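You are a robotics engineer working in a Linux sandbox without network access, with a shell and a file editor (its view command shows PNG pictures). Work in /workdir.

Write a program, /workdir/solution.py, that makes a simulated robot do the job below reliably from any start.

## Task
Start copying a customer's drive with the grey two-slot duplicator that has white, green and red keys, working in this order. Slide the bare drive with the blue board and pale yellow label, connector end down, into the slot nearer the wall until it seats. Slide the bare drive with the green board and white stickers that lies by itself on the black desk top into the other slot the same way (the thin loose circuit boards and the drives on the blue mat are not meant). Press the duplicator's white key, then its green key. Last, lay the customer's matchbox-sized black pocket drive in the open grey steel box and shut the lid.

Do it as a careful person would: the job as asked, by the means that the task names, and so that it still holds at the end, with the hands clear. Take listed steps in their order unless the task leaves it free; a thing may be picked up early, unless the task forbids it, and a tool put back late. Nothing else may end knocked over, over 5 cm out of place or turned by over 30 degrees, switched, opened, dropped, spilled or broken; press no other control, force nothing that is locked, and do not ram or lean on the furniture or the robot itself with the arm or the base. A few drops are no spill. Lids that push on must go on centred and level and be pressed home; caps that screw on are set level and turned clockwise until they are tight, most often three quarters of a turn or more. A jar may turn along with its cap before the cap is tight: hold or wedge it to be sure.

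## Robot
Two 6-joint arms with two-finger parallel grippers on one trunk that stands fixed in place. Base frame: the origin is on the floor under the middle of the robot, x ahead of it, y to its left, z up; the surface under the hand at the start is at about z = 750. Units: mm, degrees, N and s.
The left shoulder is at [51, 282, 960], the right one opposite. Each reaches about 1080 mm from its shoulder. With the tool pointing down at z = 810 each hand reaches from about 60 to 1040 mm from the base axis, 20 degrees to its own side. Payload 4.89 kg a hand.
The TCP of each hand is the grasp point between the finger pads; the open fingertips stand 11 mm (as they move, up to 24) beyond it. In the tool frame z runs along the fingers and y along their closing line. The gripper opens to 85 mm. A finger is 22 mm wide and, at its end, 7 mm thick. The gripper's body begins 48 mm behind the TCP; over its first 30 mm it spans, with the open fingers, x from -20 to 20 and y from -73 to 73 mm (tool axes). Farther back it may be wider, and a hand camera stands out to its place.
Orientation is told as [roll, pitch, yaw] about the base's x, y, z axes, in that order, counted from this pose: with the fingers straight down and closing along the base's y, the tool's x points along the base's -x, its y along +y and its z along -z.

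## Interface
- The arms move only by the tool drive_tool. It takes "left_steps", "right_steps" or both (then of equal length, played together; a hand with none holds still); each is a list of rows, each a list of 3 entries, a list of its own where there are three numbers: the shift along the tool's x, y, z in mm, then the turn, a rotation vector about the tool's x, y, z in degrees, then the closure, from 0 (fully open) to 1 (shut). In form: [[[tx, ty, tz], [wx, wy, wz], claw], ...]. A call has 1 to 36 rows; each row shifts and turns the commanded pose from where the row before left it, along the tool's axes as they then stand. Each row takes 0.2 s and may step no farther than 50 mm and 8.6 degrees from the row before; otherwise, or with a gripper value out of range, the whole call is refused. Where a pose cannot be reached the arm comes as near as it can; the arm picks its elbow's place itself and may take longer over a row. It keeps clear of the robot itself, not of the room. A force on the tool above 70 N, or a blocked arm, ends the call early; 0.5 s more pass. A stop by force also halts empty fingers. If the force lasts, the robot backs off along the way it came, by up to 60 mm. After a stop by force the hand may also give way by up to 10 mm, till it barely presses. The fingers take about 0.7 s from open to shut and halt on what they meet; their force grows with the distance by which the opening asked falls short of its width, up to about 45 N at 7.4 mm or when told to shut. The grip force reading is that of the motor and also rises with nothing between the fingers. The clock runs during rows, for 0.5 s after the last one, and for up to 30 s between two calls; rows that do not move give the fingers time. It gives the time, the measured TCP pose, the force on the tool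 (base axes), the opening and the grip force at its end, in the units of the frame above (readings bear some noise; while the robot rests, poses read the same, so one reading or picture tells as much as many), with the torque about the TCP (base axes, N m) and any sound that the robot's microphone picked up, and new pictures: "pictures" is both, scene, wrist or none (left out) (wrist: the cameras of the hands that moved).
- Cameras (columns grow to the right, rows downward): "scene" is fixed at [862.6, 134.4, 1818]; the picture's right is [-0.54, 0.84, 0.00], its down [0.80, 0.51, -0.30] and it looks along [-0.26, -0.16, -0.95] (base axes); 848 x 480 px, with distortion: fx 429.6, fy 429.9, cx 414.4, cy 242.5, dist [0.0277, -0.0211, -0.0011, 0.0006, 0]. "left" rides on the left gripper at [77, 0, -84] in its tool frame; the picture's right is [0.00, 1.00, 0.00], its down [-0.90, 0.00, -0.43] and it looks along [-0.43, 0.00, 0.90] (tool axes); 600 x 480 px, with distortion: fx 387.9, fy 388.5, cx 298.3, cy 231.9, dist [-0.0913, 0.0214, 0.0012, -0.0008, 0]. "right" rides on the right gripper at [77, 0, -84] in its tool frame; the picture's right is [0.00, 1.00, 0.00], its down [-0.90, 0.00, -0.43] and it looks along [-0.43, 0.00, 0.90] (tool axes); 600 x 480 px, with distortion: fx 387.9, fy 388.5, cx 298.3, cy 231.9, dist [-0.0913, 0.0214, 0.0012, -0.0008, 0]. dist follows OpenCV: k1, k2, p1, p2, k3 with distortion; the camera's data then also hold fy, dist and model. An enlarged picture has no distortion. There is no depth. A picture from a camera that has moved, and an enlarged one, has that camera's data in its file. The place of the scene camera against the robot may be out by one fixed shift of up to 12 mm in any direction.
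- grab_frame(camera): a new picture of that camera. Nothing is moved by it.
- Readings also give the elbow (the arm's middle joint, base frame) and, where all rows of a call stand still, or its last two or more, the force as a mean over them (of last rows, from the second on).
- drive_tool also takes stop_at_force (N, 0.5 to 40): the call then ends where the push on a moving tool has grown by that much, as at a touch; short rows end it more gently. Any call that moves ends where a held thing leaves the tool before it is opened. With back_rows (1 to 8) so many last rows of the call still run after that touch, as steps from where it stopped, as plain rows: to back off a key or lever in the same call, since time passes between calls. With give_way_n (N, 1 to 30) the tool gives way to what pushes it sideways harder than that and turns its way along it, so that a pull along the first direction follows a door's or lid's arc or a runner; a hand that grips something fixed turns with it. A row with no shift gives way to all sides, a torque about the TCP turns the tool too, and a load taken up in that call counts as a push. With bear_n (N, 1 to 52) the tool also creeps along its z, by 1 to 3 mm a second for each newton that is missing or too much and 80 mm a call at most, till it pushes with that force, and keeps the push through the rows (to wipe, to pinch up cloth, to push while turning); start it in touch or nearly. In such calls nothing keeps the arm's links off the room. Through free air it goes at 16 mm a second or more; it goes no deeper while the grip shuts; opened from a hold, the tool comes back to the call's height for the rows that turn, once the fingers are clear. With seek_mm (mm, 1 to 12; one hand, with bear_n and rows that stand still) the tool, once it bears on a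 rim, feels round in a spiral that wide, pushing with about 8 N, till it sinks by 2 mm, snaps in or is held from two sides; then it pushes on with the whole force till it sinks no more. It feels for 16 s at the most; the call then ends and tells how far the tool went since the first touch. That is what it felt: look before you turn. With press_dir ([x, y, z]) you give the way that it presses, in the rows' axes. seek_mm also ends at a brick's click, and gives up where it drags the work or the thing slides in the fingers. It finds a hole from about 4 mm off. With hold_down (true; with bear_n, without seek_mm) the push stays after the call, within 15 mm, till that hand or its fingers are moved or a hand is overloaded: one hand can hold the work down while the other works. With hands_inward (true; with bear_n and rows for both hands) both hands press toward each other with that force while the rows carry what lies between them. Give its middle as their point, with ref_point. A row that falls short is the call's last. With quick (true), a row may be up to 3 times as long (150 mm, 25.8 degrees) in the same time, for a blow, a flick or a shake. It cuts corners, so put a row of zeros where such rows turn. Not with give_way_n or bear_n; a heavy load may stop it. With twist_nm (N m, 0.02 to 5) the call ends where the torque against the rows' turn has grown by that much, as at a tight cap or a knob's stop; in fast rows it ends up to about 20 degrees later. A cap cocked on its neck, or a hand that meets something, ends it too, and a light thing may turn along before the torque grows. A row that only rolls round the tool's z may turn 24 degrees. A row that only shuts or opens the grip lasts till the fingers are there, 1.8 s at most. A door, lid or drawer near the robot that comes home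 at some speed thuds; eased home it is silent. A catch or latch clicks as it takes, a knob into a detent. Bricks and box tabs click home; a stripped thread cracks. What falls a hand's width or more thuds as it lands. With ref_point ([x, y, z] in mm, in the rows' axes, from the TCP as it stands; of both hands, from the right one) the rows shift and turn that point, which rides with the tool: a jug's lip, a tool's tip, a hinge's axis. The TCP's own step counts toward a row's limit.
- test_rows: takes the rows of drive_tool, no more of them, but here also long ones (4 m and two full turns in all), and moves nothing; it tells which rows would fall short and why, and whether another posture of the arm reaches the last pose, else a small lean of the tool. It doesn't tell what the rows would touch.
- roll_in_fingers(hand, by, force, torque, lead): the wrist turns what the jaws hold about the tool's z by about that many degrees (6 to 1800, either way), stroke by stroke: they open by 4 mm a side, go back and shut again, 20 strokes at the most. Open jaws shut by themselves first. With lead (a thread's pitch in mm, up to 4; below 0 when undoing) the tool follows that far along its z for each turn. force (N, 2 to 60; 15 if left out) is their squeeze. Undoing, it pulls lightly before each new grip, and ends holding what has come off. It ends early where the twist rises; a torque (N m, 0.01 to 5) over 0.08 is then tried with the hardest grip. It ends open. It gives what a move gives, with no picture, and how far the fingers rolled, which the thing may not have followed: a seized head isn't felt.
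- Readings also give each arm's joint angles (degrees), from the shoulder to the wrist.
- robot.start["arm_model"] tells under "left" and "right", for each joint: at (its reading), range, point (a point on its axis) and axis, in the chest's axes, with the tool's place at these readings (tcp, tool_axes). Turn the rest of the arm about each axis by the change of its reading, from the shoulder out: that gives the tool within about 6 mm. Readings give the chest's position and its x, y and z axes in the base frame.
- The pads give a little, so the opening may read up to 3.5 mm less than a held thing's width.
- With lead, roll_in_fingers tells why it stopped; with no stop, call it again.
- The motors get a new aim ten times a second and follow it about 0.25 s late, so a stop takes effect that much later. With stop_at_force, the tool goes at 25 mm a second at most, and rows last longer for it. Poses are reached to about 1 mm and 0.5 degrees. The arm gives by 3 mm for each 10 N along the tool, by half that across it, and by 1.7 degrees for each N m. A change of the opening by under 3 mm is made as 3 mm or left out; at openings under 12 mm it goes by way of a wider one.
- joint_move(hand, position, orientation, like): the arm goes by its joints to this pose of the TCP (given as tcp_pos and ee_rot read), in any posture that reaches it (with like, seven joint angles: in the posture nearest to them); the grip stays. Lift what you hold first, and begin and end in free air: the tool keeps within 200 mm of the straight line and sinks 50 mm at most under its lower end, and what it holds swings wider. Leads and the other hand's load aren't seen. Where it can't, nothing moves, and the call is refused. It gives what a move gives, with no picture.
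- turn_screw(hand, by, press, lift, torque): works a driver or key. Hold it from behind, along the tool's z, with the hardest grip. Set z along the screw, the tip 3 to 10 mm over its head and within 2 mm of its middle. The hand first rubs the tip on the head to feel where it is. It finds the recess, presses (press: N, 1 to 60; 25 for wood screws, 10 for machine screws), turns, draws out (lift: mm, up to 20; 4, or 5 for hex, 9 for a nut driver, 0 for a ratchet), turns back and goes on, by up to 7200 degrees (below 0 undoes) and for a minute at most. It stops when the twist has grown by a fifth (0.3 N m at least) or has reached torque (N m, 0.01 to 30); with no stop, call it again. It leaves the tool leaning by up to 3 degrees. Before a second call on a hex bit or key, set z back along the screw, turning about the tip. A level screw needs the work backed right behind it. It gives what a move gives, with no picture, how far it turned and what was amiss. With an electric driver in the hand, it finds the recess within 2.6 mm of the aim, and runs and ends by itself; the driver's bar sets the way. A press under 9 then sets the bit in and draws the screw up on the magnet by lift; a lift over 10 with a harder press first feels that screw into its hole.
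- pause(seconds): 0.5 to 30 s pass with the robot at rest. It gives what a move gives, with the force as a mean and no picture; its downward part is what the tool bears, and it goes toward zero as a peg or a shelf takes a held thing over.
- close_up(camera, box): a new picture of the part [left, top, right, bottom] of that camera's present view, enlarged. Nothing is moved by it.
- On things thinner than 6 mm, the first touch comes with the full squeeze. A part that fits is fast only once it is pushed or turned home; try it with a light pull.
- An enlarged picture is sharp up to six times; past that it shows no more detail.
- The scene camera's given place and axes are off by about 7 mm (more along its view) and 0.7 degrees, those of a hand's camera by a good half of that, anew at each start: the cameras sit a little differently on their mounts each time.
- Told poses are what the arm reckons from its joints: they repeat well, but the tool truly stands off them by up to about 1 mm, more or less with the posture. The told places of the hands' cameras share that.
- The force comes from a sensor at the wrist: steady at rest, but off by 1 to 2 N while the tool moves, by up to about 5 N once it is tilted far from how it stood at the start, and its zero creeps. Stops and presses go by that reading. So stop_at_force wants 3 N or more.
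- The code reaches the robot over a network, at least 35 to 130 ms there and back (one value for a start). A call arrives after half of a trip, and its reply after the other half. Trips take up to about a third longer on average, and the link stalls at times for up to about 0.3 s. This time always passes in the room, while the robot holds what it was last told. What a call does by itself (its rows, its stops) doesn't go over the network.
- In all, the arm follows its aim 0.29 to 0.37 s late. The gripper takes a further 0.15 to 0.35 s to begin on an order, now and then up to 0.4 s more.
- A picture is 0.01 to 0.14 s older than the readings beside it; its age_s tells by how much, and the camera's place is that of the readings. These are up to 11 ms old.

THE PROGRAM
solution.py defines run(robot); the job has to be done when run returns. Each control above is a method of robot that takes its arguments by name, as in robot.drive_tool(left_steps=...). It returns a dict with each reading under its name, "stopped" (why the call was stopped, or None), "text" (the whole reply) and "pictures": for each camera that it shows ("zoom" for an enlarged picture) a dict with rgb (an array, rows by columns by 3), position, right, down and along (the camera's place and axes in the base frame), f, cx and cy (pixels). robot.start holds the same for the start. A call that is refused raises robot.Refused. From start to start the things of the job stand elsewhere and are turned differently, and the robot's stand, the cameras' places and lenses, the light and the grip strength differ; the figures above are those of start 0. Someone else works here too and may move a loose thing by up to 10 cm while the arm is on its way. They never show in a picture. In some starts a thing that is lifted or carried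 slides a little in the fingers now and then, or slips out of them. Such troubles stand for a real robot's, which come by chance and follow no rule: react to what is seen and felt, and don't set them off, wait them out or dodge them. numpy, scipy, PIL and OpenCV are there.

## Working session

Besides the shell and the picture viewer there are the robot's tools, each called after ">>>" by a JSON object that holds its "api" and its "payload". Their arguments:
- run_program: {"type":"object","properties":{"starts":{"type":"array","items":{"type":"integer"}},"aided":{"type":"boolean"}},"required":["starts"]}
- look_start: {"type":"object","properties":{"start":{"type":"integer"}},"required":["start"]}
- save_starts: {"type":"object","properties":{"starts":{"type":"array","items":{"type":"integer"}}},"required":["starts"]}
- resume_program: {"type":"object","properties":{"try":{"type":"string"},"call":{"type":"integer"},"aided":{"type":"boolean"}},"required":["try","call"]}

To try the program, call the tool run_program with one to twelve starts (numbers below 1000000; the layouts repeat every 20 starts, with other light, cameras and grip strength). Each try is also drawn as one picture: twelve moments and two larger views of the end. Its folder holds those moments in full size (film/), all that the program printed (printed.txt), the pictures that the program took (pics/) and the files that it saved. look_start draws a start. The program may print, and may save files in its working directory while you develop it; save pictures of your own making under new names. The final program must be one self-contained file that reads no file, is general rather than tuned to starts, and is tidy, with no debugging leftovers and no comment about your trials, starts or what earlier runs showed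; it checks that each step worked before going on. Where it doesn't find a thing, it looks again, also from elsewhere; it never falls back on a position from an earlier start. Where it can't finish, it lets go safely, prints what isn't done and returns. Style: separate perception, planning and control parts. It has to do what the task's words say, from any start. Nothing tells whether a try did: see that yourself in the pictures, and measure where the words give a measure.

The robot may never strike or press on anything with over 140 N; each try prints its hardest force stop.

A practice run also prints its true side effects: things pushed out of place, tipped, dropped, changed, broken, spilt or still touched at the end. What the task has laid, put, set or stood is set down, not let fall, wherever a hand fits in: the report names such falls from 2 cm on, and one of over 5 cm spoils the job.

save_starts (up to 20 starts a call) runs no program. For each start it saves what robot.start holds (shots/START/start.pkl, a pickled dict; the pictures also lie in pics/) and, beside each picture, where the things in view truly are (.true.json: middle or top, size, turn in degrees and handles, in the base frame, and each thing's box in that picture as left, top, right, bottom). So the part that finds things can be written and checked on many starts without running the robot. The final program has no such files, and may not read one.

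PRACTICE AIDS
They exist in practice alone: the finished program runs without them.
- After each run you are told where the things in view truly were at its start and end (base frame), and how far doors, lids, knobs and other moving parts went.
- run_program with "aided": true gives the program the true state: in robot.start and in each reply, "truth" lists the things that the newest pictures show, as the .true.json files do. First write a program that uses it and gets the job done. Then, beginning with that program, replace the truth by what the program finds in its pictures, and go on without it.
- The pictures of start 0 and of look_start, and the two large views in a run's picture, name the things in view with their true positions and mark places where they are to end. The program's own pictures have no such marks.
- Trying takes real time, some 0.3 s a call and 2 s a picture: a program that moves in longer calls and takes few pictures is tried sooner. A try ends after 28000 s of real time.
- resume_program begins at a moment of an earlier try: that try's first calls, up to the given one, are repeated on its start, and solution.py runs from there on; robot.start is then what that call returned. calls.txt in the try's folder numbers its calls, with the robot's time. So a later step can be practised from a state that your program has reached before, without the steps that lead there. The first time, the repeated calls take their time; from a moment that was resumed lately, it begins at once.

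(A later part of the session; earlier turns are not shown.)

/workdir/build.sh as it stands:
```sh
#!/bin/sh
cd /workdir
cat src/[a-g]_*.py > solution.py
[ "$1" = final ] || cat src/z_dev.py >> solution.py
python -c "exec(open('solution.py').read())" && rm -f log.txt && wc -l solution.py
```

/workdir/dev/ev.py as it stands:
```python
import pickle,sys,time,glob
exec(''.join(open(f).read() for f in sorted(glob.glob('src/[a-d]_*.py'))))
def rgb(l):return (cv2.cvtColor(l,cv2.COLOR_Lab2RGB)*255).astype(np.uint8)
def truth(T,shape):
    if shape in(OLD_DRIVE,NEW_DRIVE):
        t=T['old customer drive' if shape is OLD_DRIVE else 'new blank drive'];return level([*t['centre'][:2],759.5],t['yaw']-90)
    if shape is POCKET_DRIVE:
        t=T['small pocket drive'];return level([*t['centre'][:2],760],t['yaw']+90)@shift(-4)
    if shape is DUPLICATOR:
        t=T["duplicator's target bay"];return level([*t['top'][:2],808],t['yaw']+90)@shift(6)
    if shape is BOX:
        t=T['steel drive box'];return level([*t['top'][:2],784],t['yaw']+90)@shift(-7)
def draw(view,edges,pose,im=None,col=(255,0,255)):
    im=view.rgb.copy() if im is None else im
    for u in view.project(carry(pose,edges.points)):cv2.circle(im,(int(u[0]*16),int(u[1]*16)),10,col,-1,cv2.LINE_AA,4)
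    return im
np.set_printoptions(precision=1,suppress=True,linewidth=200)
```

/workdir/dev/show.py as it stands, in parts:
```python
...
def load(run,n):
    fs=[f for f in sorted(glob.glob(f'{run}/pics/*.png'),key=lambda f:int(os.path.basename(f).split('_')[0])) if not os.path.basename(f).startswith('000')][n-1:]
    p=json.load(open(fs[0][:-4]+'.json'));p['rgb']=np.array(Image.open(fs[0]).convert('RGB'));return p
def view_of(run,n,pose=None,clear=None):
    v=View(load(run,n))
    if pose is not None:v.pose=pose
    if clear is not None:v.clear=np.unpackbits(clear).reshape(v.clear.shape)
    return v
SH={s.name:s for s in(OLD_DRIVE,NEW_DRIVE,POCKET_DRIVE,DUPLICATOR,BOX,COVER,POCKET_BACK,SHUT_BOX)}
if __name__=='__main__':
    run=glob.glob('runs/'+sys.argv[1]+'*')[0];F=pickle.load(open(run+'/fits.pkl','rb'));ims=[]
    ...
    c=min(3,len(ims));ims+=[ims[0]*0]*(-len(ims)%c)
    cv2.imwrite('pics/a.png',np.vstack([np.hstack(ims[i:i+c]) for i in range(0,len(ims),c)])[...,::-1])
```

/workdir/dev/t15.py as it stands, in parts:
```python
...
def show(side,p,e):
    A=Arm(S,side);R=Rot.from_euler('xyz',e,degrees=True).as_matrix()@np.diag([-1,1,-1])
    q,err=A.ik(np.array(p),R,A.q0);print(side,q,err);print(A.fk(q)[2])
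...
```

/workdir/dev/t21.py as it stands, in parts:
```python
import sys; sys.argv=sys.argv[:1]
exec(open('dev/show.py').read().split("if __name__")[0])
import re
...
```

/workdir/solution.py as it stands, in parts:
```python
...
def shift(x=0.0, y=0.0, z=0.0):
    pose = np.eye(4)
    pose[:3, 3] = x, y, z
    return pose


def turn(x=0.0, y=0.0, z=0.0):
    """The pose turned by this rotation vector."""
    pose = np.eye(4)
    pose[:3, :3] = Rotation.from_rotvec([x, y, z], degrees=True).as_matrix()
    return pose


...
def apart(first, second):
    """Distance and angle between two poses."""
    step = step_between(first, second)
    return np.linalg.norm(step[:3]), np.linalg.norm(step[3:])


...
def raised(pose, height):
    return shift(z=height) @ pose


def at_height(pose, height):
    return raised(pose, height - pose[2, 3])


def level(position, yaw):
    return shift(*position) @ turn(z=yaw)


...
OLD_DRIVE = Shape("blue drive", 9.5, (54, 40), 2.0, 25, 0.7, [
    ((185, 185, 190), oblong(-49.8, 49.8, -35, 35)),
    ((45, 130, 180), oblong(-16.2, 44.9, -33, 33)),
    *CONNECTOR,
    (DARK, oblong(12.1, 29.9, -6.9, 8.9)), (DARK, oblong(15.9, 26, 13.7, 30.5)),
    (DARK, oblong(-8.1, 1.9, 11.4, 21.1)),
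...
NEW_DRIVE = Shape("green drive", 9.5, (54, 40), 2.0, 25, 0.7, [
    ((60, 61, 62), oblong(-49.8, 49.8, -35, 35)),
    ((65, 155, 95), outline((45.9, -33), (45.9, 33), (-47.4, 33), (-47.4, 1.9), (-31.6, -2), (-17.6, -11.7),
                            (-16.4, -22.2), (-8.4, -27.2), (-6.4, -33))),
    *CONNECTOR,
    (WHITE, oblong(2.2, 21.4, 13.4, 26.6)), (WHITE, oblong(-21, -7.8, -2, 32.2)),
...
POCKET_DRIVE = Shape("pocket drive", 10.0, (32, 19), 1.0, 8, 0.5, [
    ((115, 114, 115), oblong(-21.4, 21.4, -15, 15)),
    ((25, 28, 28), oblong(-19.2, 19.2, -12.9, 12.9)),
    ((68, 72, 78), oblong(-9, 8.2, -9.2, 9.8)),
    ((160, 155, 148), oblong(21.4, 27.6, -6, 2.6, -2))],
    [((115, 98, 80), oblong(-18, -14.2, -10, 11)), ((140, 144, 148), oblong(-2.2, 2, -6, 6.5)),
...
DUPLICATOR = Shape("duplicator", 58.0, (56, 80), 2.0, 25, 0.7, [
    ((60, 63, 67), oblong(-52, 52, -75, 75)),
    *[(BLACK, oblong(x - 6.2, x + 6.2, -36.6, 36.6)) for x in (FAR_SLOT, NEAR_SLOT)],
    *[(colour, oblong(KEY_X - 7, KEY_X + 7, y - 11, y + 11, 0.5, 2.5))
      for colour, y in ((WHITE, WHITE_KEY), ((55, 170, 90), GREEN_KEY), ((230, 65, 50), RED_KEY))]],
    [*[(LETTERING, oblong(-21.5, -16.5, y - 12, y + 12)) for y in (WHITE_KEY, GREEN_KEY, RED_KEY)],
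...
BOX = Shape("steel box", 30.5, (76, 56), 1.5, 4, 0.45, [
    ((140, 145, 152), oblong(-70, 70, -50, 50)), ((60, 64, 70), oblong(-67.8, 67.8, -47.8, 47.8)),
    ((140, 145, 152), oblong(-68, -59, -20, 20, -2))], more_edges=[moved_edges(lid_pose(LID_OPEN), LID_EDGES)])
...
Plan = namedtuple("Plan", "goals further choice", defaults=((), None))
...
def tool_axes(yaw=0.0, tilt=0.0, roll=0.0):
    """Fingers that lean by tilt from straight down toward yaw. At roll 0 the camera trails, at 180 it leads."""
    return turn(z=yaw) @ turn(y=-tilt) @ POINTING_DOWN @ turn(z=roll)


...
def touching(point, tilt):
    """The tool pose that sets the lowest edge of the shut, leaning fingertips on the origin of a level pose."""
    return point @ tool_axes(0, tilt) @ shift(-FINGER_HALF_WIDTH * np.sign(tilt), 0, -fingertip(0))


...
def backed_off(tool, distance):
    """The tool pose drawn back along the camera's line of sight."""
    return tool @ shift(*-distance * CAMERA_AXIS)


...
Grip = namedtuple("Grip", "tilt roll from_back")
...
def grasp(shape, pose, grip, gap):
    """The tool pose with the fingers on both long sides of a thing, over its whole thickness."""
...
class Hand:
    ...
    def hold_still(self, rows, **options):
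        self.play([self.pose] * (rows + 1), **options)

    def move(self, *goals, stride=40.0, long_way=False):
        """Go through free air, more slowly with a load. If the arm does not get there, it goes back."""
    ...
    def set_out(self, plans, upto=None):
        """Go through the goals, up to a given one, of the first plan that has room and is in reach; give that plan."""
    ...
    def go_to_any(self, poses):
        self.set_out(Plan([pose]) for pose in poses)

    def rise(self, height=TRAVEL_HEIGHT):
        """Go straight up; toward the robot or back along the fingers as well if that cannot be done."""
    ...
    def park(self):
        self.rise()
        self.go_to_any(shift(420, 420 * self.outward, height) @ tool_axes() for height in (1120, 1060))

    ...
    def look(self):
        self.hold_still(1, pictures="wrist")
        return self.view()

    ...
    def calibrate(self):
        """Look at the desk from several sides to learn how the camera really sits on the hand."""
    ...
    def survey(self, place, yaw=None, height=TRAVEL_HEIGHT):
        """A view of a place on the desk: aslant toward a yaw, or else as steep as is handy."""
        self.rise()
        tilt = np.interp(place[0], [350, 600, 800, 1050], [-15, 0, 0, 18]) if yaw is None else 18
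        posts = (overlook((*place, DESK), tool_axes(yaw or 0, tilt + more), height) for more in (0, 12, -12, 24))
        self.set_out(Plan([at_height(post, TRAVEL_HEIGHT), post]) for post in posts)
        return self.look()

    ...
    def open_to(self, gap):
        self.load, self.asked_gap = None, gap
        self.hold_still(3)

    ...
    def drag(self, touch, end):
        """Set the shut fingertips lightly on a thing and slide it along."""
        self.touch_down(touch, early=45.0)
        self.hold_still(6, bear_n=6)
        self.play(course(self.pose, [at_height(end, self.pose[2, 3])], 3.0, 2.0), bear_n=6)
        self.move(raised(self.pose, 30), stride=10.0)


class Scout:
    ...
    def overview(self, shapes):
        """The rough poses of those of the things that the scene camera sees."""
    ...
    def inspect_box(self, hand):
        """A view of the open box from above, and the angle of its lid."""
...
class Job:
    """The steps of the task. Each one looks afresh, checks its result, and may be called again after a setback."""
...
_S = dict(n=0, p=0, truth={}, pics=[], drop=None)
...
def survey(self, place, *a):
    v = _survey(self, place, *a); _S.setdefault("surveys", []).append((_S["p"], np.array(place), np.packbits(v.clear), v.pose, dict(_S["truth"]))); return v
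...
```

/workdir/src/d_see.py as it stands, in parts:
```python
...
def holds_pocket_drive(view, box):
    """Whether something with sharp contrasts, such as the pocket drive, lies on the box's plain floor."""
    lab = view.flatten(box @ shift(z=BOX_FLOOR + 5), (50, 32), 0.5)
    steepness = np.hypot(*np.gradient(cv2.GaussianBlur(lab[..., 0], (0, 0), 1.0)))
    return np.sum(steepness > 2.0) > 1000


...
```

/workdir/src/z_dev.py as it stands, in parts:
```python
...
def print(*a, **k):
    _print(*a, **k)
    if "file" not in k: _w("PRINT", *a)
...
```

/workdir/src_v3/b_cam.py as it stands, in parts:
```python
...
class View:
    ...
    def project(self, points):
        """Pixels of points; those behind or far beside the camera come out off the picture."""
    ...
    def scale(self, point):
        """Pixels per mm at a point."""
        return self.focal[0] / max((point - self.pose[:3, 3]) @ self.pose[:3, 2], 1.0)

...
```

```bash
cd /workdir; for s in 217 218 219 220; do echo == $s; grep -E "pocket|PRINT|DROP" runs/028_start$s/log.txt | grep -v "^#" | cut -c1-170 | uniq | awk '{k=$1} /^ *p[0-9]/{c[k]++; if(c[k]>2) next} {print}' | sed 's/Setback while trying to stow//; s/pocket drive/PD/g' | head -28; done
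```

```text
== 217
    p1 PD OK like 0.73 sup 0.94 shown 1.00 err [ 2.9  7.3  3.  -0.  -0.   0.2]
    p11 PD OK like 0.75 sup 0.92 shown 1.00 err [ 1.1  1.4  0.1  0.  -0.  -0.1]
    p12 PD OK like 0.75 sup 0.88 shown 1.00 err [ 1.   1.  -0.5  0.   0.  -0.1]
    p13 PD OK like 0.69 sup 0.75 shown 1.00 err [ 1.3  1.3 -0.9  0.   0.   0.2]
     PD Grip(tilt=0, roll=0, from_back=False)
DROP PD stow_pocket_drive 6 of 30
PRINT : the PD slipped out of the fingers
     holds_pocket_drive -> False
PRINT : the PD was not found
== 218
    p1 PD OK like 0.57 sup 0.83 shown 1.00 err [ 1.3  6.  -2.7  0.   0.  -0.1]
    p11 PD OK like 0.75 sup 0.83 shown 1.00 err [ 0.6  0.7  0.1  0.  -0.   0.2]
    p12 PD OK like 0.73 sup 0.82 shown 1.00 err [ 0.8  0.6 -0.5  0.   0.   0.1]
    p13 PD OK like 0.66 sup 0.71 shown 1.00 err [ 0.9  1.  -0.4  0.   0.   0.2]
     PD Grip(tilt=0, roll=0, from_back=False)
DROP PD stow_pocket_drive 6 of 26
PRINT : the PD slipped out of the fingers
     holds_pocket_drive -> True
PRINT stowed
== 219
    p1 PD OK like 0.56 sup 0.84 shown 1.00 err [-1.7 -2.7 -2.   0.   0.   0. ]
    p11 PD OK like 0.74 sup 0.80 shown 1.00 err [ 0.7  0.5  0.1  0.  -0.   0.1]
    p12 PD OK like 0.73 sup 0.79 shown 1.00 err [ 0.6  0.5  0.4 -0.  -0.  -0.2]
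    p13 PD NO like -0.05 sup 0.06 shown 1.00 err [-78.1  29.3   0.   -0.    0.    8.4]
PRINT : the PD is no longer where it was
    p15 PD OK like 0.70 sup 0.72 shown 1.00 err [ 0.8  0.7  0.2 -0.  -0.   0. ]
    p16 PD OK like 0.67 sup 0.81 shown 1.00 err [ 1.2  0.7 -0.3  0.  -0.   0.1]
    p17 PD OK like 0.58 sup 0.86 shown 1.00 err [ 0.9  0.6  0.1  0.  -0.  -0.2]
     PD Grip(tilt=35, roll=180, from_back=False)
    p18 PD OK like 0.71 sup 0.70 shown 1.00 err [ 0.8  0.9  0.1 -0.  -0.   0.1]
PRINT : something is in the way of the right hand
    p20 PD OK like 0.73 sup 0.75 shown 1.00 err [ 0.8  0.5  0.3  0.  -0.  -0. ]
    p21 PD OK like 0.50 sup 0.79 shown 1.00 err [ 1.   0.3 -0.4  0.   0.   0.1]
    p22 PD OK like 0.57 sup 0.78 shown 1.00 err [ 1.   0.3 -0.1 -0.  -0.  -0.3]
     PD Grip(tilt=20, roll=180, from_back=False)
DROP PD stow_pocket_drive 14 of 36
PRINT : the PD slipped out of the fingers
     holds_pocket_drive -> False
    p24 PD OK like 0.59 sup 0.67 shown 1.00 mid [652.7  -7.1 759.6] X [57.1  0.4  5.2] Z [-5.3  1.4 57. ] true ([654.0, -8.0, 760.0], -90.0, 3)
    p24 PD OK like 0.59 sup 0.66 shown 1.00 mid [652.7  -7.1 759.4] X [57.1  0.4  5.3] Z [-5.3  1.4 57. ] true ([654.0, -8.0, 760.0], -90.0, 3)
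    p25 PD OK like 0.64 sup 0.69 shown 1.00 mid [651.4  -6.7 761. ] X [57.1  0.3  4.7] Z [-4.7 -0.3 57.1] true ([654.0, -8.0, 760.0], -90.0, 3)
     PD Grip(tilt=0, roll=0, from_back=False)
DROP PD stow_pocket_drive 9 of 24
PRINT : the PD slipped out of the fingers
     holds_pocket_drive -> False
    p28 PD OK like 0.56 sup 0.61 shown 1.00 mid [494.1  14.8 758. ] X [56.2 -0.2 10.9] Z [-10.9   0.2  56.2] true ([495.0, 14.0, 758.0], -90.0, 8)
    p29 PD NO like 0.13 sup 0.50 shown 1.00 mid [494.   15.6 740. ] X [56.7 -0.1  8.5] Z [-8.5  0.3 56.7] true ([495.0, 14.0, 758.0], -90.0, 8)
PRINT : the PD is no longer where it was
== 220
    p1 PD OK like 0.63 sup 0.84 shown 1.00 err [ 14.7 -21.6  -0.   -0.   -0.   -0.2]
    p11 PD OK like 0.74 sup 0.85 shown 1.00 err [ 0.2 -0.2 -0.1 -0.  -0.  -0.4]
    p12 PD OK like 0.74 sup 0.83 shown 1.00 err [ 0.6 -0.4 -0.6 -0.   0.  -0.2]
    p13 PD NO like 0.02 sup 0.07 shown 1.00 err [ 32.3 -68.4  -0.   -0.    0.   -1.9]
PRINT : the PD is no longer where it was
    p15 PD OK like 0.77 sup 0.88 shown 1.00 err [ 0.9 -0.1  0.4  0.  -0.  -0.1]
    p16 PD OK like 0.74 sup 0.81 shown 1.00 err [ 1.  -0.3  0.   0.   0.  -0. ]
    p17 PD OK like 0.64 sup 0.78 shown 1.00 err [ 1.6 -0.3  0.1  0.   0.  -0. ]
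     PD Grip(tilt=0, roll=0, from_back=False)
DROP PD stow_pocket_drive 6 of 20
PRINT : the PD slipped out of the fingers
     holds_pocket_drive -> False
    p20 PD OK like 0.52 sup 0.49 shown 1.00 err [-8.9 -1.2 10.  -0.   0.1 -0.5]
    p20 PD's back OK like 0.50 sup 0.47 shown 0.66 err [117.4  56.3  45.  129.  124.8   0. ]
    p21 PD NO like 0.31 sup 0.56 shown 1.00 err [-5.1 -1.  11.2  0.1  2.1 -0.3]
PRINT : the PD is no longer where it was
     holds_pocket_drive -> False
    p25 PD OK like 0.53 sup 0.51 shown 1.00 err [-15.6  -1.   13.8   5.2 -97.7  -0.8]
    p26 PD's back NO like -0.18 sup 0.23 shown 1.00 err [-17.5  -2.7  10.4   4.2 -99.2  -3.1]
PRINT : the PD is no longer where it was
     holds_pocket_drive -> False
    p30 PD OK like 0.51 sup 0.49 shown 1.00 err [-8.3 -0.8  9.6 -0.6 -0.6 -0.4]
    p31 PD OK like 0.37 sup 0.58 shown 1.00 err [-5.  -1.1 10.5 -0.7  2.5 -0.5]
     PD Grip(tilt=0, roll=0, from_back=False)
PRINT : the fingers closed to 20 mm, not on the PD
     holds_pocket_drive -> False
    p35 PD OK like 0.52 sup 0.49 shown 1.00 err [-8.8 -1.   9.8 -0.2  0.1 -0.6]
    p36 PD NO like 0.32 sup 0.56 shown 1.00 err [-5.1 -0.9 11.2 -0.4  1.9 -0.2]
```

```bash
cd /workdir; cat > dev/crop.py <<'E'
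# crop.py run:n:x,y,z ... : enlarged crops round a point (no marks)
exec(open('dev/show.py').read().split("if __name__")[0])
ims=[]
for a in sys.argv[1:]:
    r,n,*p=a.split(':');run=glob.glob('runs/'+r+'*')[0];v=view_of(run,int(n))
    P=np.array(list(map(float,p[0].split(','))));u=v.project(P);h=(float(p[1]) if len(p)>1 else 55)*v.scale(P)
    M=np.array([[150/h,0,150-150/h*u[0]],[0,150/h,150-150/h*u[1]]]);im=cv2.warpAffine(v.rgb,M,(300,300),flags=cv2.INTER_CUBIC)
    cv2.putText(im,r[-3:]+':'+n,(3,15),0,.5,(255,255,0),1);ims.append(im)
c=min(6,len(ims));ims+=[ims[0]*0]*(-len(ims)%c)
cv2.imwrite('pics/a.png',np.vstack([np.hstack(ims[i:i+c]) for i in range(0,len(ims),c)])[...,::-1])
E
python dev/crop.py 028_start217:{15,16,17,18}:773,-133,755 028_start218:{10,14}:385,-70,755:90 028_start219:{28,29}:495,14,758 028_start220:{19,20,21,32}:709,-82,755 028_start220:{12,13}:850,-140,755 028_start221:{12,13}:850,-140,755 028_start218:{12,13}:850,-90,755
```

```text
(no output)
```

View /workdir/pics/a.png

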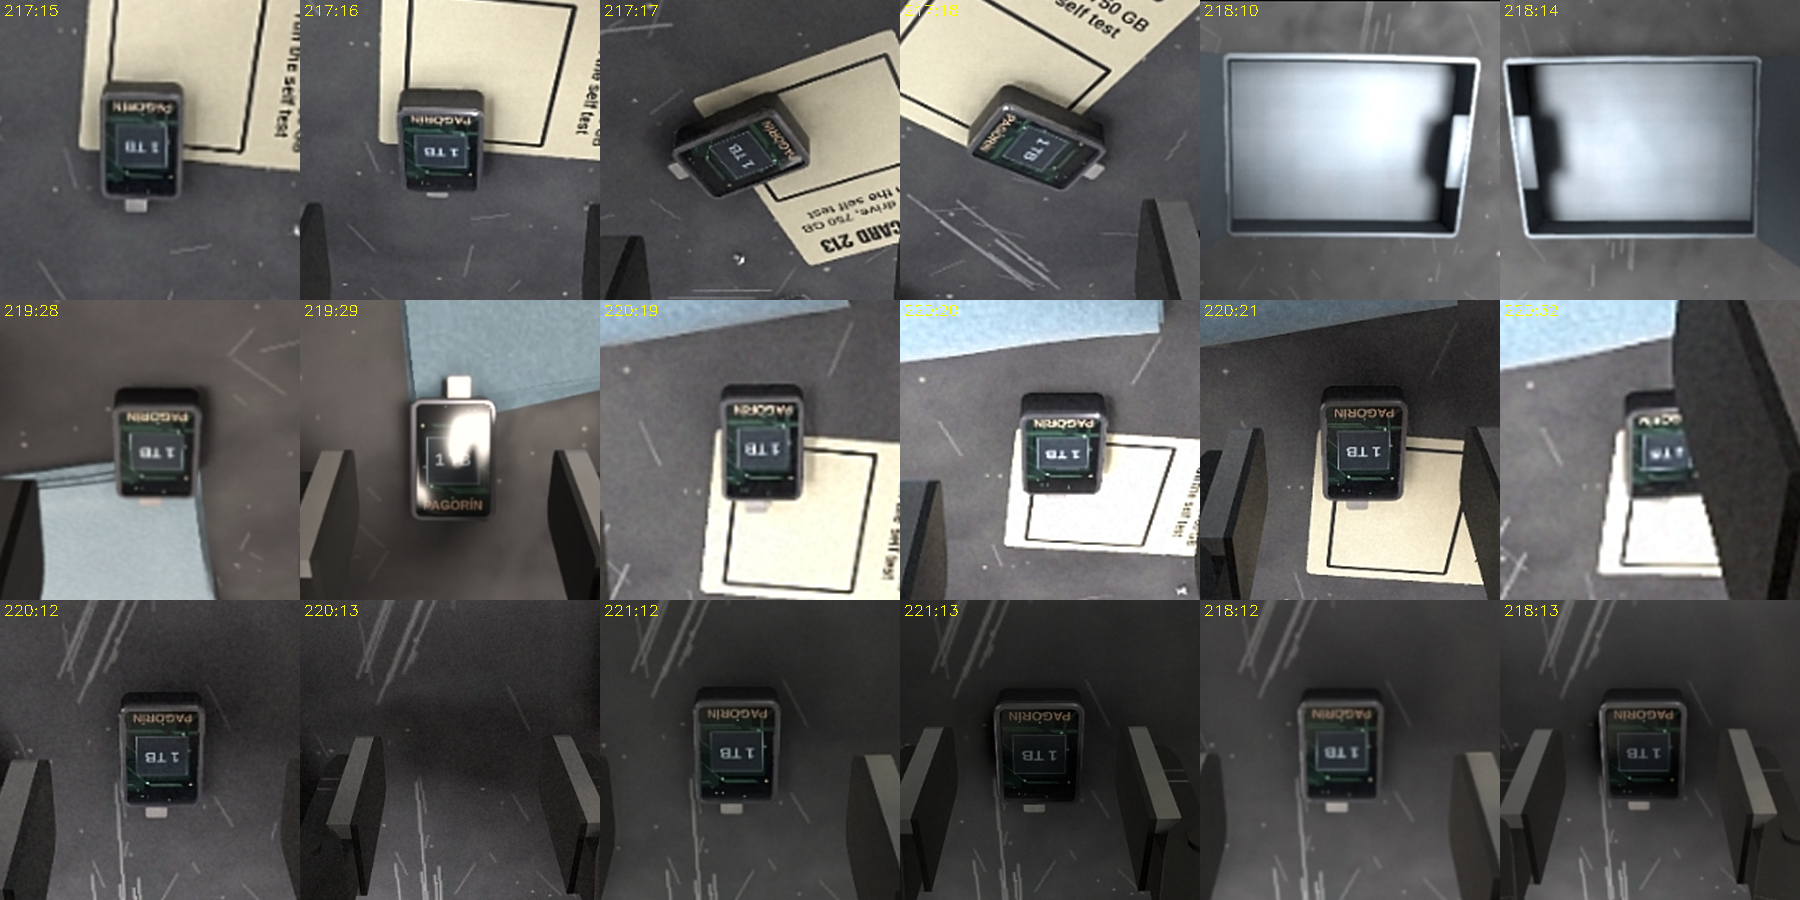

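```bash
cd /workdir; for s in 216 221; do echo == $s; grep -E "pocket|PRINT|DROP" runs/028_start$s/log.txt | grep -v "^#" | grep -v holds_ | cut -c1-170 | uniq | awk '{k=$1} /^ *p[0-9]/{c[k]++; if(c[k]>1) next} {print}' | sed 's/Setback while trying to stow//; s/pocket drive/PD/g; s/ shown 1.00//' | tail -n +12 | head -42; done
```

```text
== 216
DROP PD stow_pocket_drive 6 of 25
PRINT : the PD slipped out of the fingers
    p19 PD OK like 0.51 sup 0.62 err [-3.7 -2.2  5.9  2.6 -0.1  0.2]
    p20 PD OK like 0.48 sup 0.61 err [-1.2 -2.  -0.   2.  -0.1  0. ]
     PD Grip(tilt=0, roll=0, from_back=False)
DROP PD stow_pocket_drive 14 of 19
PRINT : the PD slipped out of the fingers
    p22 PD OK like 0.53 sup 0.77 err [ -1.1  -1.3   1.2 -15.9 -19.8  -1.7]
    p23 PD OK like 0.52 sup 0.66 err [ -2.2  -1.4   6.  -17.8  -6.1  -0.8]
PRINT : the right hand has no way to its goal
    p26 PD OK like 0.52 sup 0.48 shown 0.59 err [ -6.   -3.5  16.1  80.  -33.9 -17. ]
    p27 PD OK like 0.56 sup 0.77 err [  0.3  -1.1  -3.3 -10.5  -2.7  -0.5]
PRINT : the right hand has no way to its goal
    p32 PD's back OK like 0.52 sup 0.61 shown 0.55 err [-95.5 -45.4  52.8 174.2  -4.8   0.1]
    p33 PD's back NO like 0.03 sup 0.05 err [-95.5 -45.6  53.4 174.2  -4.8   0.3]
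PRINT : the PD is no longer where it was
    p35 PD OK like 0.72 sup 0.75 err [ 1.4 -0.9 -5.2 -0.6 -4.1 -0.9]
    p36 PD OK like 0.72 sup 0.76 err [ 1.3 -1.8 -3.5 -0.7 -3.7 -0.7]
    p37 PD OK like 0.67 sup 0.73 err [ 0.3 -1.8 -2.5 -0.5 -2.3 -0.1]
     PD Grip(tilt=0, roll=0, from_back=False)
DROP PD stow_pocket_drive 4 of 8
PRINT : the PD slipped out of the fingers
    p40 PD OK like 0.55 sup 0.74 err [  0.   -1.3  -0.1   6.2 -24.2   3.9]
    p41 PD OK like 0.58 sup 0.73 err [ -0.1  -1.5  -1.8  12.1 -22.9   1.7]
PRINT : the right hand has no way to its goal
    p43 PD OK like 0.50 sup 0.57 shown 0.84 err [-12.4   5.2  44.4 -11.1  20.2  -1.8]
    p44 PD NO like 0.15 sup 0.15 err [-17.9   3.3  38.8 -10.8  20.8  -0. ]
PRINT : the PD is no longer where it was
    p46 PD OK like 0.53 sup 0.52 err [-17.9   3.1  68.5  -4.1  25.1  -1.7]
    p47 PD NO like 0.01 sup 0.37 err [-13.4  -1.6  51.5  -1.4  38.1  -0.6]
PRINT : the PD is no longer where it was
== 221
DROP PD stow_pocket_drive 4 of 19
PRINT : the PD slipped out of the fingers
    p19 PD OK like 0.59 sup 0.73 mid [ 674.5 -168.   760.8] X [56.6  0.1 -9.2] Z [ 9.2 -1.  56.6] true ([681.0, -167.0, 758.0], -90.0, 10)
    p20 PD OK like 0.52 sup 0.76 mid [ 675.4 -167.4  760.2] X [56.4  0.2 -9.8] Z [ 9.8 -1.8 56.4] true ([681.0, -167.0, 758.0], -90.0, 10)
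     PD Grip(tilt=0, roll=0, from_back=False)
DROP PD stow_pocket_drive 14 of 19
PRINT : the PD slipped out of the fingers
    p22 PD OK like 0.67 sup 0.85 err [ 0.9 -1.4 -3.5 -0.8 -2.5  0.2]
    p23 PD OK like 0.45 sup 0.70 err [ 2.9 -0.8 -1.5 -1.   5.3  0.6]
    p24 PD OK like 0.49 sup 0.67 err [ 1.3 -0.6  1.  -0.2  4.7 -0.3]
     PD Grip(tilt=0, roll=0, from_back=False)
DROP PD stow_pocket_drive 4 of 8
PRINT : the PD slipped out of the fingers
    p28 PD's back OK like 0.61 sup 0.49 mid [ 410.4 -189.2  755.2] X [42.4 37.3  9.3] Z [  8.    5.1 -56.5] true ([418.0, -183.0, 755.0], 132.0, 180)
    p32 PD's back OK like 0.61 sup 0.46 mid [ 410.4 -189.   755.3] X [42.1 37.8  9.4] Z [  7.3   5.9 -56.5] true ([418.0, -183.0, 755.0], 132.0, 180)
PRINT : the right hand did not touch where it should
    p36 PD's back OK like 0.64 sup 0.57 mid [ 352.9 -220.1  756.1] X [42.7 38.2 -2. ] Z [  9.  -12.9 -55.1] true ([361.0, -219.0, 755.0], 133.0, 180)
    p39 PD's back OK like 0.64 sup 0.53 mid [ 354.8 -221.1  754.1] X [41.3 39.7  0.4] Z [ 12.2 -12.1 -54.7] true ([361.0, -219.0, 755.0], 133.0, 180)
PRINT : the right hand has no way to its goal
    p43 PD's back OK like 0.63 sup 0.51 mid [ 384.9 -238.8  757.3] X [42.9 37.9 -2.2] Z [  8.6 -12.9 -55.2] true ([395.0, -239.0, 755.0], 133.0, 180)
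    p46 PD's back OK like 0.62 sup 0.52 mid [ 386.9 -239.6  755.4] X [41.7 39.3 -0.2] Z [ 11.2 -12.2 -54.9] true ([395.0, -239.0, 755.0], 133.0, 180)
PRINT : the right hand has no way to its goal
    p50 PD's back OK like 0.58 sup 0.45 mid [ 410.1 -217.   763.6] X [45.  35.1 -4.9] Z [  3.9 -12.8 -55.7] true ([428.0, -220.0, 755.0], 133.0, 180)
    p51 PD's back OK like 0.56 sup 0.47 mid [ 419.  -224.3  759.2] X [42.4 38.4 -2.4] Z [  0.4  -4.  -57.2] true ([428.0, -220.0, 755.0], 133.0, 180)
     PD Grip(tilt=0, roll=0, from_back=True)
PRINT : the fingers closed to 19 mm, not on the PD
    p56 PD's back OK like 0.66 sup 0.61 mid [ 421.3 -228.1  757.5] X [40.9 39.4  7.3] Z [  3.4   7.  -56.8] true ([430.0, -222.0, 755.0], 132.0, 180)
    p57 PD's back NO like 0.53 sup 0.42 mid [ 425.2 -226.4  751.7] X [41.  38.4 11.4] Z [  7.2   8.9 -56.1] true ([430.0, -222.0, 755.0], 132.0, 180)
PRINT : the PD is no longer where it was
    p61 PD's back OK like 0.57 sup 0.47 shown 0.77 mid [ 421.3 -223.3  754.9] X [42.1 38.9  0.2] Z [ 11.5 -12.1 -54.8] true ([430.0, -222.0, 755.0], 132.0, 180)
    p64 PD's back OK like 0.57 sup 0.47 shown 0.79 mid [ 419.7 -222.3  756.6] X [41.9 39.1  0.4] Z [ 11.1 -11.3 -55.1] true ([430.0, -222.0, 755.0], 132.0, 180)
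PRINT : the right hand has no way to its goal
```

```bash
cd /workdir; python - <<'E'
import pickle
S=pickle.load(open('runs/028_start221/surveys.pkl','rb'))
print(S[-1][4]['small pocket drive'])
S=pickle.load(open('runs/028_start219/surveys.pkl','rb'))
print(S[-1][4]['small pocket drive']); print([k for k in S[-1][4]])
E
grep -n -A14 "drag" runs/028_start216/log.txt | grep -E "drag|STOP" | cut -c1-170 | head -24; python dev/crop.py 028_start221:{28,32}:418,-183,755 028_start221:{36,39}:361,-219,755 028_start221:{50,51,56,57}:428,-220,755 028_start216:{22,23,26,27}:400,-75,755:70
```

```text
{'name': 'small pocket drive', 'centre': [430.0, -222.0, 755.0], 'size': [30.0, 50.0, 10.0], 'yaw': 132.0, 'tilt': 180, 'foot_top_z': [750.0, 760.0]}
{'name': 'small pocket drive', 'centre': [495.0, 14.0, 758.0], 'size': [30.0, 50.0, 10.0], 'yaw': -90.0, 'tilt': 8, 'foot_top_z': [750.0, 767.0]}
['old customer drive', "duplicator's source bay_top", 'new blank drive', "duplicator's target bay_top", 'duplicator power key', 'duplicator clone key', 'small pocket drive', 'steel drive box_top', 'steel box lid', 'box lock screw', 'black rubber bumper', 'black adapter plug', 'free grey cable end', 'marker pen', 'second grey cable end', 'kitchen scale tare button', 'mouse menu button', 'black wireless mouse', 'mouse main button', 'mouse wheel', 'folded blue wiping cloth', 'steel drive box', 'kitchen scale', 'white screw pot', 'spare screw', 'job card', 'stray screw', 'steel parts dish', 'ink pad', 'loose green drive board', 'duplicator erase key']
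118:#106 t315 r open_to<drag_free<stow_pocket_drive n3 [342.2 -93.5 999.7] [-0.1 14.9 -0.1] F [ 0.3 -0.  -0. ] gap 0.0 29.6 
119:#108 t317 r move<set_out<drag_free n5 [356.2 -95.1 851.6] [ 0.1  0.  -0.1] F [-0.3  0.2  0. ] gap 0.0 30.0 
120:#109 t319 r feel<touch_down<drag n3 [355.3 -95.3 838.8] [ 0.2 -0.1 -0.1] F [0.  0.  0.2] gap 0.0 29.7 
121:#110 t326 r feel<touch_down<drag n36 [355.3 -95.7 803.4] [ 0.2 -0.1 -0.1] F [-0.2  0.3  0.2] gap 0.0 30.0 
122:#111 t332 r feel<touch_down<drag n22 [355.2 -95.1 783.6] [ 0.2 -0.1 -0.1] F [-0.3  0.3  0.1] gap 0.0 30.0 STOP in row 22 (right hand): the force on the tool change
123:#112 t334 r drag<drag_free<stow_pocket_drive n6 [355.3 -95.1 783.6] [ 0.2 -0.1 -0.1] F [-1.4 -0.6  5.7] gap 0.0 26.7 
124:#113 t337 r drag<drag_free<stow_pocket_drive n14 [374.1 -62.5 783.4] [-0.1  0.   0.4] F [-0.6 -4.6  7.2] gap 0.0 27.0 
125:#114 t339 r move<drag<drag_free n4 [375.2 -61.8 811.9] [ 0.1 -0.1  0.4] F [ 0.   0.  -0.8] gap 0.0 29.7 
141:#130 t442 r open_to<drag_free<stow_pocket_drive n3 [ 349.7  -71.8 1000.4] [-0.3 14.2  0. ] F [-0.2 -0.2 -0.1] gap 0.0 29.9 
142:#132 t444 r move<set_out<drag_free n5 [371.7 -68.  844.9] [0.3 0.  0. ] F [0.1 0.  0.2] gap 0.0 29.2 
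143:#133 t446 r feel<touch_down<drag n3 [371.5 -68.3 832.8] [-0.3 -0.4  0. ] F [-0.3  0.1  0.3] gap 0.0 29.6 
144:#134 t453 r feel<touch_down<drag n36 [371.  -68.8 796.9] [0.2 0.1 0. ] F [-0.2  0.2 -0.4] gap 0.0 29.6 
145:#135 t457 r feel<touch_down<drag n22 [371.1 -68.5 783.7] [0.2 0.1 0. ] F [-0.1  0.1  0.8] gap 0.0 29.6 STOP in row 16 (right hand): the force on the tool change
146:#136 t459 r drag<drag_free<stow_pocket_drive n6 [371.2 -68.5 783.7] [0.2 0.  0. ] F [-1.2 -0.8  5.6] gap 0.0 26.4 
147:#137 t463 r drag<drag_free<stow_pocket_drive n14 [405.9 -49.6 783.3] [0.1 0.2 0. ] F [-3.  -2.1  6.5] gap 0.0 28.8 
148:#138 t464 r move<drag<drag_free n4 [405.8 -49.  811.2] [0.2 0.  0. ] F [-0.2  0.3 -0.5] gap 0.0 29.6 
218:#202 t756 r open_to<drag_free<stow_pocket_drive n3 [365.1 -45.  999.9] [ 0.  13.   0.1] F [ 0.1  0.4 -0.2] gap 0.0 28.2 
219:#204 t758 r move<set_out<drag_free n5 [388.9 -43.9 844.7] [-0.1 -0.1  0.1] F [ 0.1  0.1 -0.3] gap 0.0 28.0 
220:#205 t760 r feel<touch_down<drag n3 [388.9 -44.4 832.8] [ 0.  -0.1  0.1] F [ 0.1  0.3 -0.2] gap 0.0 28.3 
221:#206 t767 r feel<touch_down<drag n36 [388.9 -44.6 797.5] [ 0.  -0.1  0.1] F [ 0.   0.2 -0.1] gap 0.0 27.5 
222:#207 t771 r feel<touch_down<drag n22 [388.9 -44.5 783.7] [ 0.  -0.1  0.1] F [0.4 0.6 0.2] gap 0.0 26.6 STOP in row 16 (right hand): the force on the tool change
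223:#208 t773 r drag<drag_free<stow_pocket_drive n6 [389.  -44.5 783.7] [ 0.  -0.1 -0.3] F [-0.6 -0.4  5.4] gap 0.0 27.4 
224:#209 t777 r drag<drag_free<stow_pocket_drive n14 [408.  -78.7 783.8] [ 0.3 -0.1  0.2] F [-0.3  2.5  4.9] gap 0.0 26.5 
225:#210 t778 r move<drag<drag_free n3 [408.  -79.5 811.1] [ 0.2 -0.1  0.1] F [-0.1  0.2 -0.6] gap 0.0 27.9 
```

View /workdir/pics/a.png

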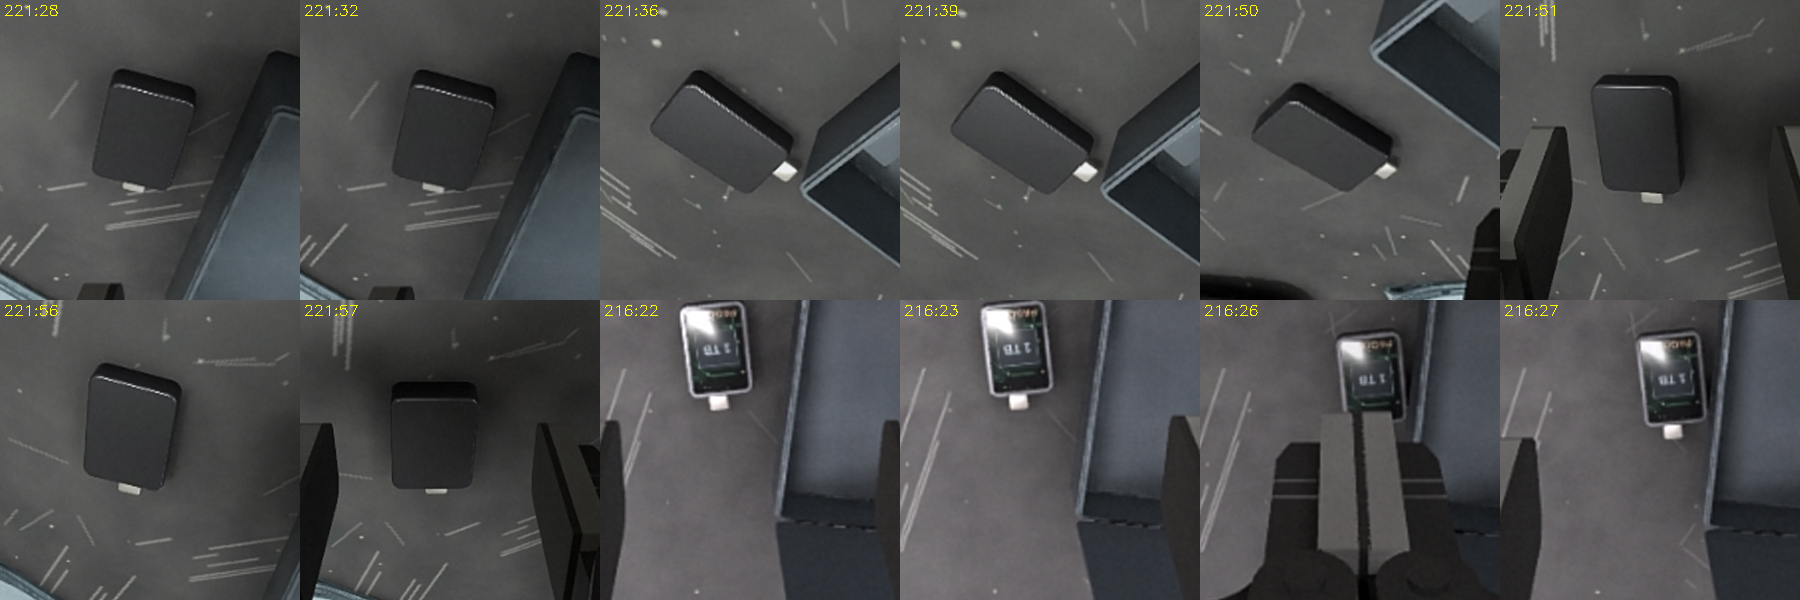

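```bash
cd /workdir; cat > dev/collect.py <<'E'

def _run(robot):
    rnd = random.Random(str(robot.start["left_tcp_pos"]) + str(robot.start["pictures"]["scene"]["position"]))
    job = Job(robot); h = job.right; D = []
    job.right.park(); job.left.park()
    job.desk.last_seen.update(job.scout.overview([DUPLICATOR, OLD_DRIVE, NEW_DRIVE, POCKET_DRIVE, BOX])); h.calibrate()
    job.scout.inspect_box(h); box = job.desk[BOX]
    dy = round((job.desk[OLD_DRIVE][1, 3] - 50) / 50) * 50
    T = lambda: _S["truth"]["small pocket drive"]
    def rec(kind, v):
        D.append(dict(p=_S["p"], kind=kind, clear=np.packbits(v.clear), pose=v.pose, T=dict(T()), box=box)); pickle.dump(D, open("data.pkl", "wb"))
    def true_pose():
        t = T(); return level([*t["centre"][:2], t["centre"][2] + 5], t["yaw"] + 90)
    place = np.array([854, -140 + dy])
    spots = [(745, -62 + dy), (735, -85 + dy), (590, -135 + dy), (660, -130 + dy), (690, -110 + dy), (780, -120 + dy), (720, -70 + dy), (530, -100 + dy), (610, -110 + dy)]
    rnd.shuffle(spots)
    for spot in spots:
        try:
            h.open_to(46); rec("survey", h.survey(place))
            t = T(); place = np.array(t["centre"][:2]) + [rnd.uniform(-25, 25), rnd.uniform(-25, 25)]
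            for yaw in rnd.sample([0, 60, -60, 120, -120], 2):
                with suppress(NoWay): rec("slant", h.survey(place, yaw, 883))
            print("lies", t["centre"], t["yaw"], t["tilt"], t["foot_top_z"])
            for _ in range(3):
                t = T()
                if not 25 < t["tilt"] < 155: break
                h.rise(); h.open_to(0); top = touching(level([*t["centre"][:2], t["foot_top_z"][1]], 0), 0)
                h.go_to_any([raised(top, 100)]); h.move(raised(top, 50))
                a = np.radians(rnd.uniform(0, 360)); h.drag(top, shift(30 * np.cos(a), 30 * np.sin(a)) @ top)
                h.open_to(46); rec("survey", h.survey(place)); print("toppled", T()["centre"], T()["yaw"], T()["tilt"])
            pose = true_pose()
            job.desk.last_seen.pop(POCKET_DRIVE, None); h.rise()
            tools = sorted((grasp(POCKET_DRIVE, pose, Grip(0, r, False), 46) for r in (0, 180)), key=lambda g: apart(g, shift(*g[:3, 3]) @ tool_axes())[1])
            g = h.set_out(Plan([at_height(backed_off(g, 110), 1000), backed_off(g, 110)], [g], g) for g in tools).choice
            rec("post", h.look()); h.move(backed_off(g, 35)); rec("close", h.look())
            g = shift(*(true_pose() - pose)[:3, 3]) @ g
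            h.move(raised(g, 25)); h.move(raised(g, 3.5), stride=8); h.open_to(20); h.hold_still(2)
            h.move(raised(h.pose, 70))
            mode = rnd.choice(["flat", "pitch", "pitch", "roll", "roll"])
            yaw = rnd.uniform(-50, 50)
            axes = {"flat": tool_axes(yaw), "pitch": tool_axes(yaw, 62), "roll": tool_axes(yaw) @ turn(x=rnd.choice([-1, 1]) * rnd.uniform(45, 60))}[mode]
            z = {"flat": 800, "pitch": 840, "roll": 825}[mode]
            h.move(at_height(h.pose, 900)); h.go_to_any([shift(*spot, 900) @ a @ shift(z=-15) for a in (axes, tool_axes())]); h.move(raised(h.pose, z - 900))
            h.open_to(50); h.hold_still(3); place = np.array(spot); h.rise()
        except Setback as e:
            print("skip", e); h.rise()
E
./build.sh; cat dev/collect.py >> solution.py
```

```text
1683 solution.py
```

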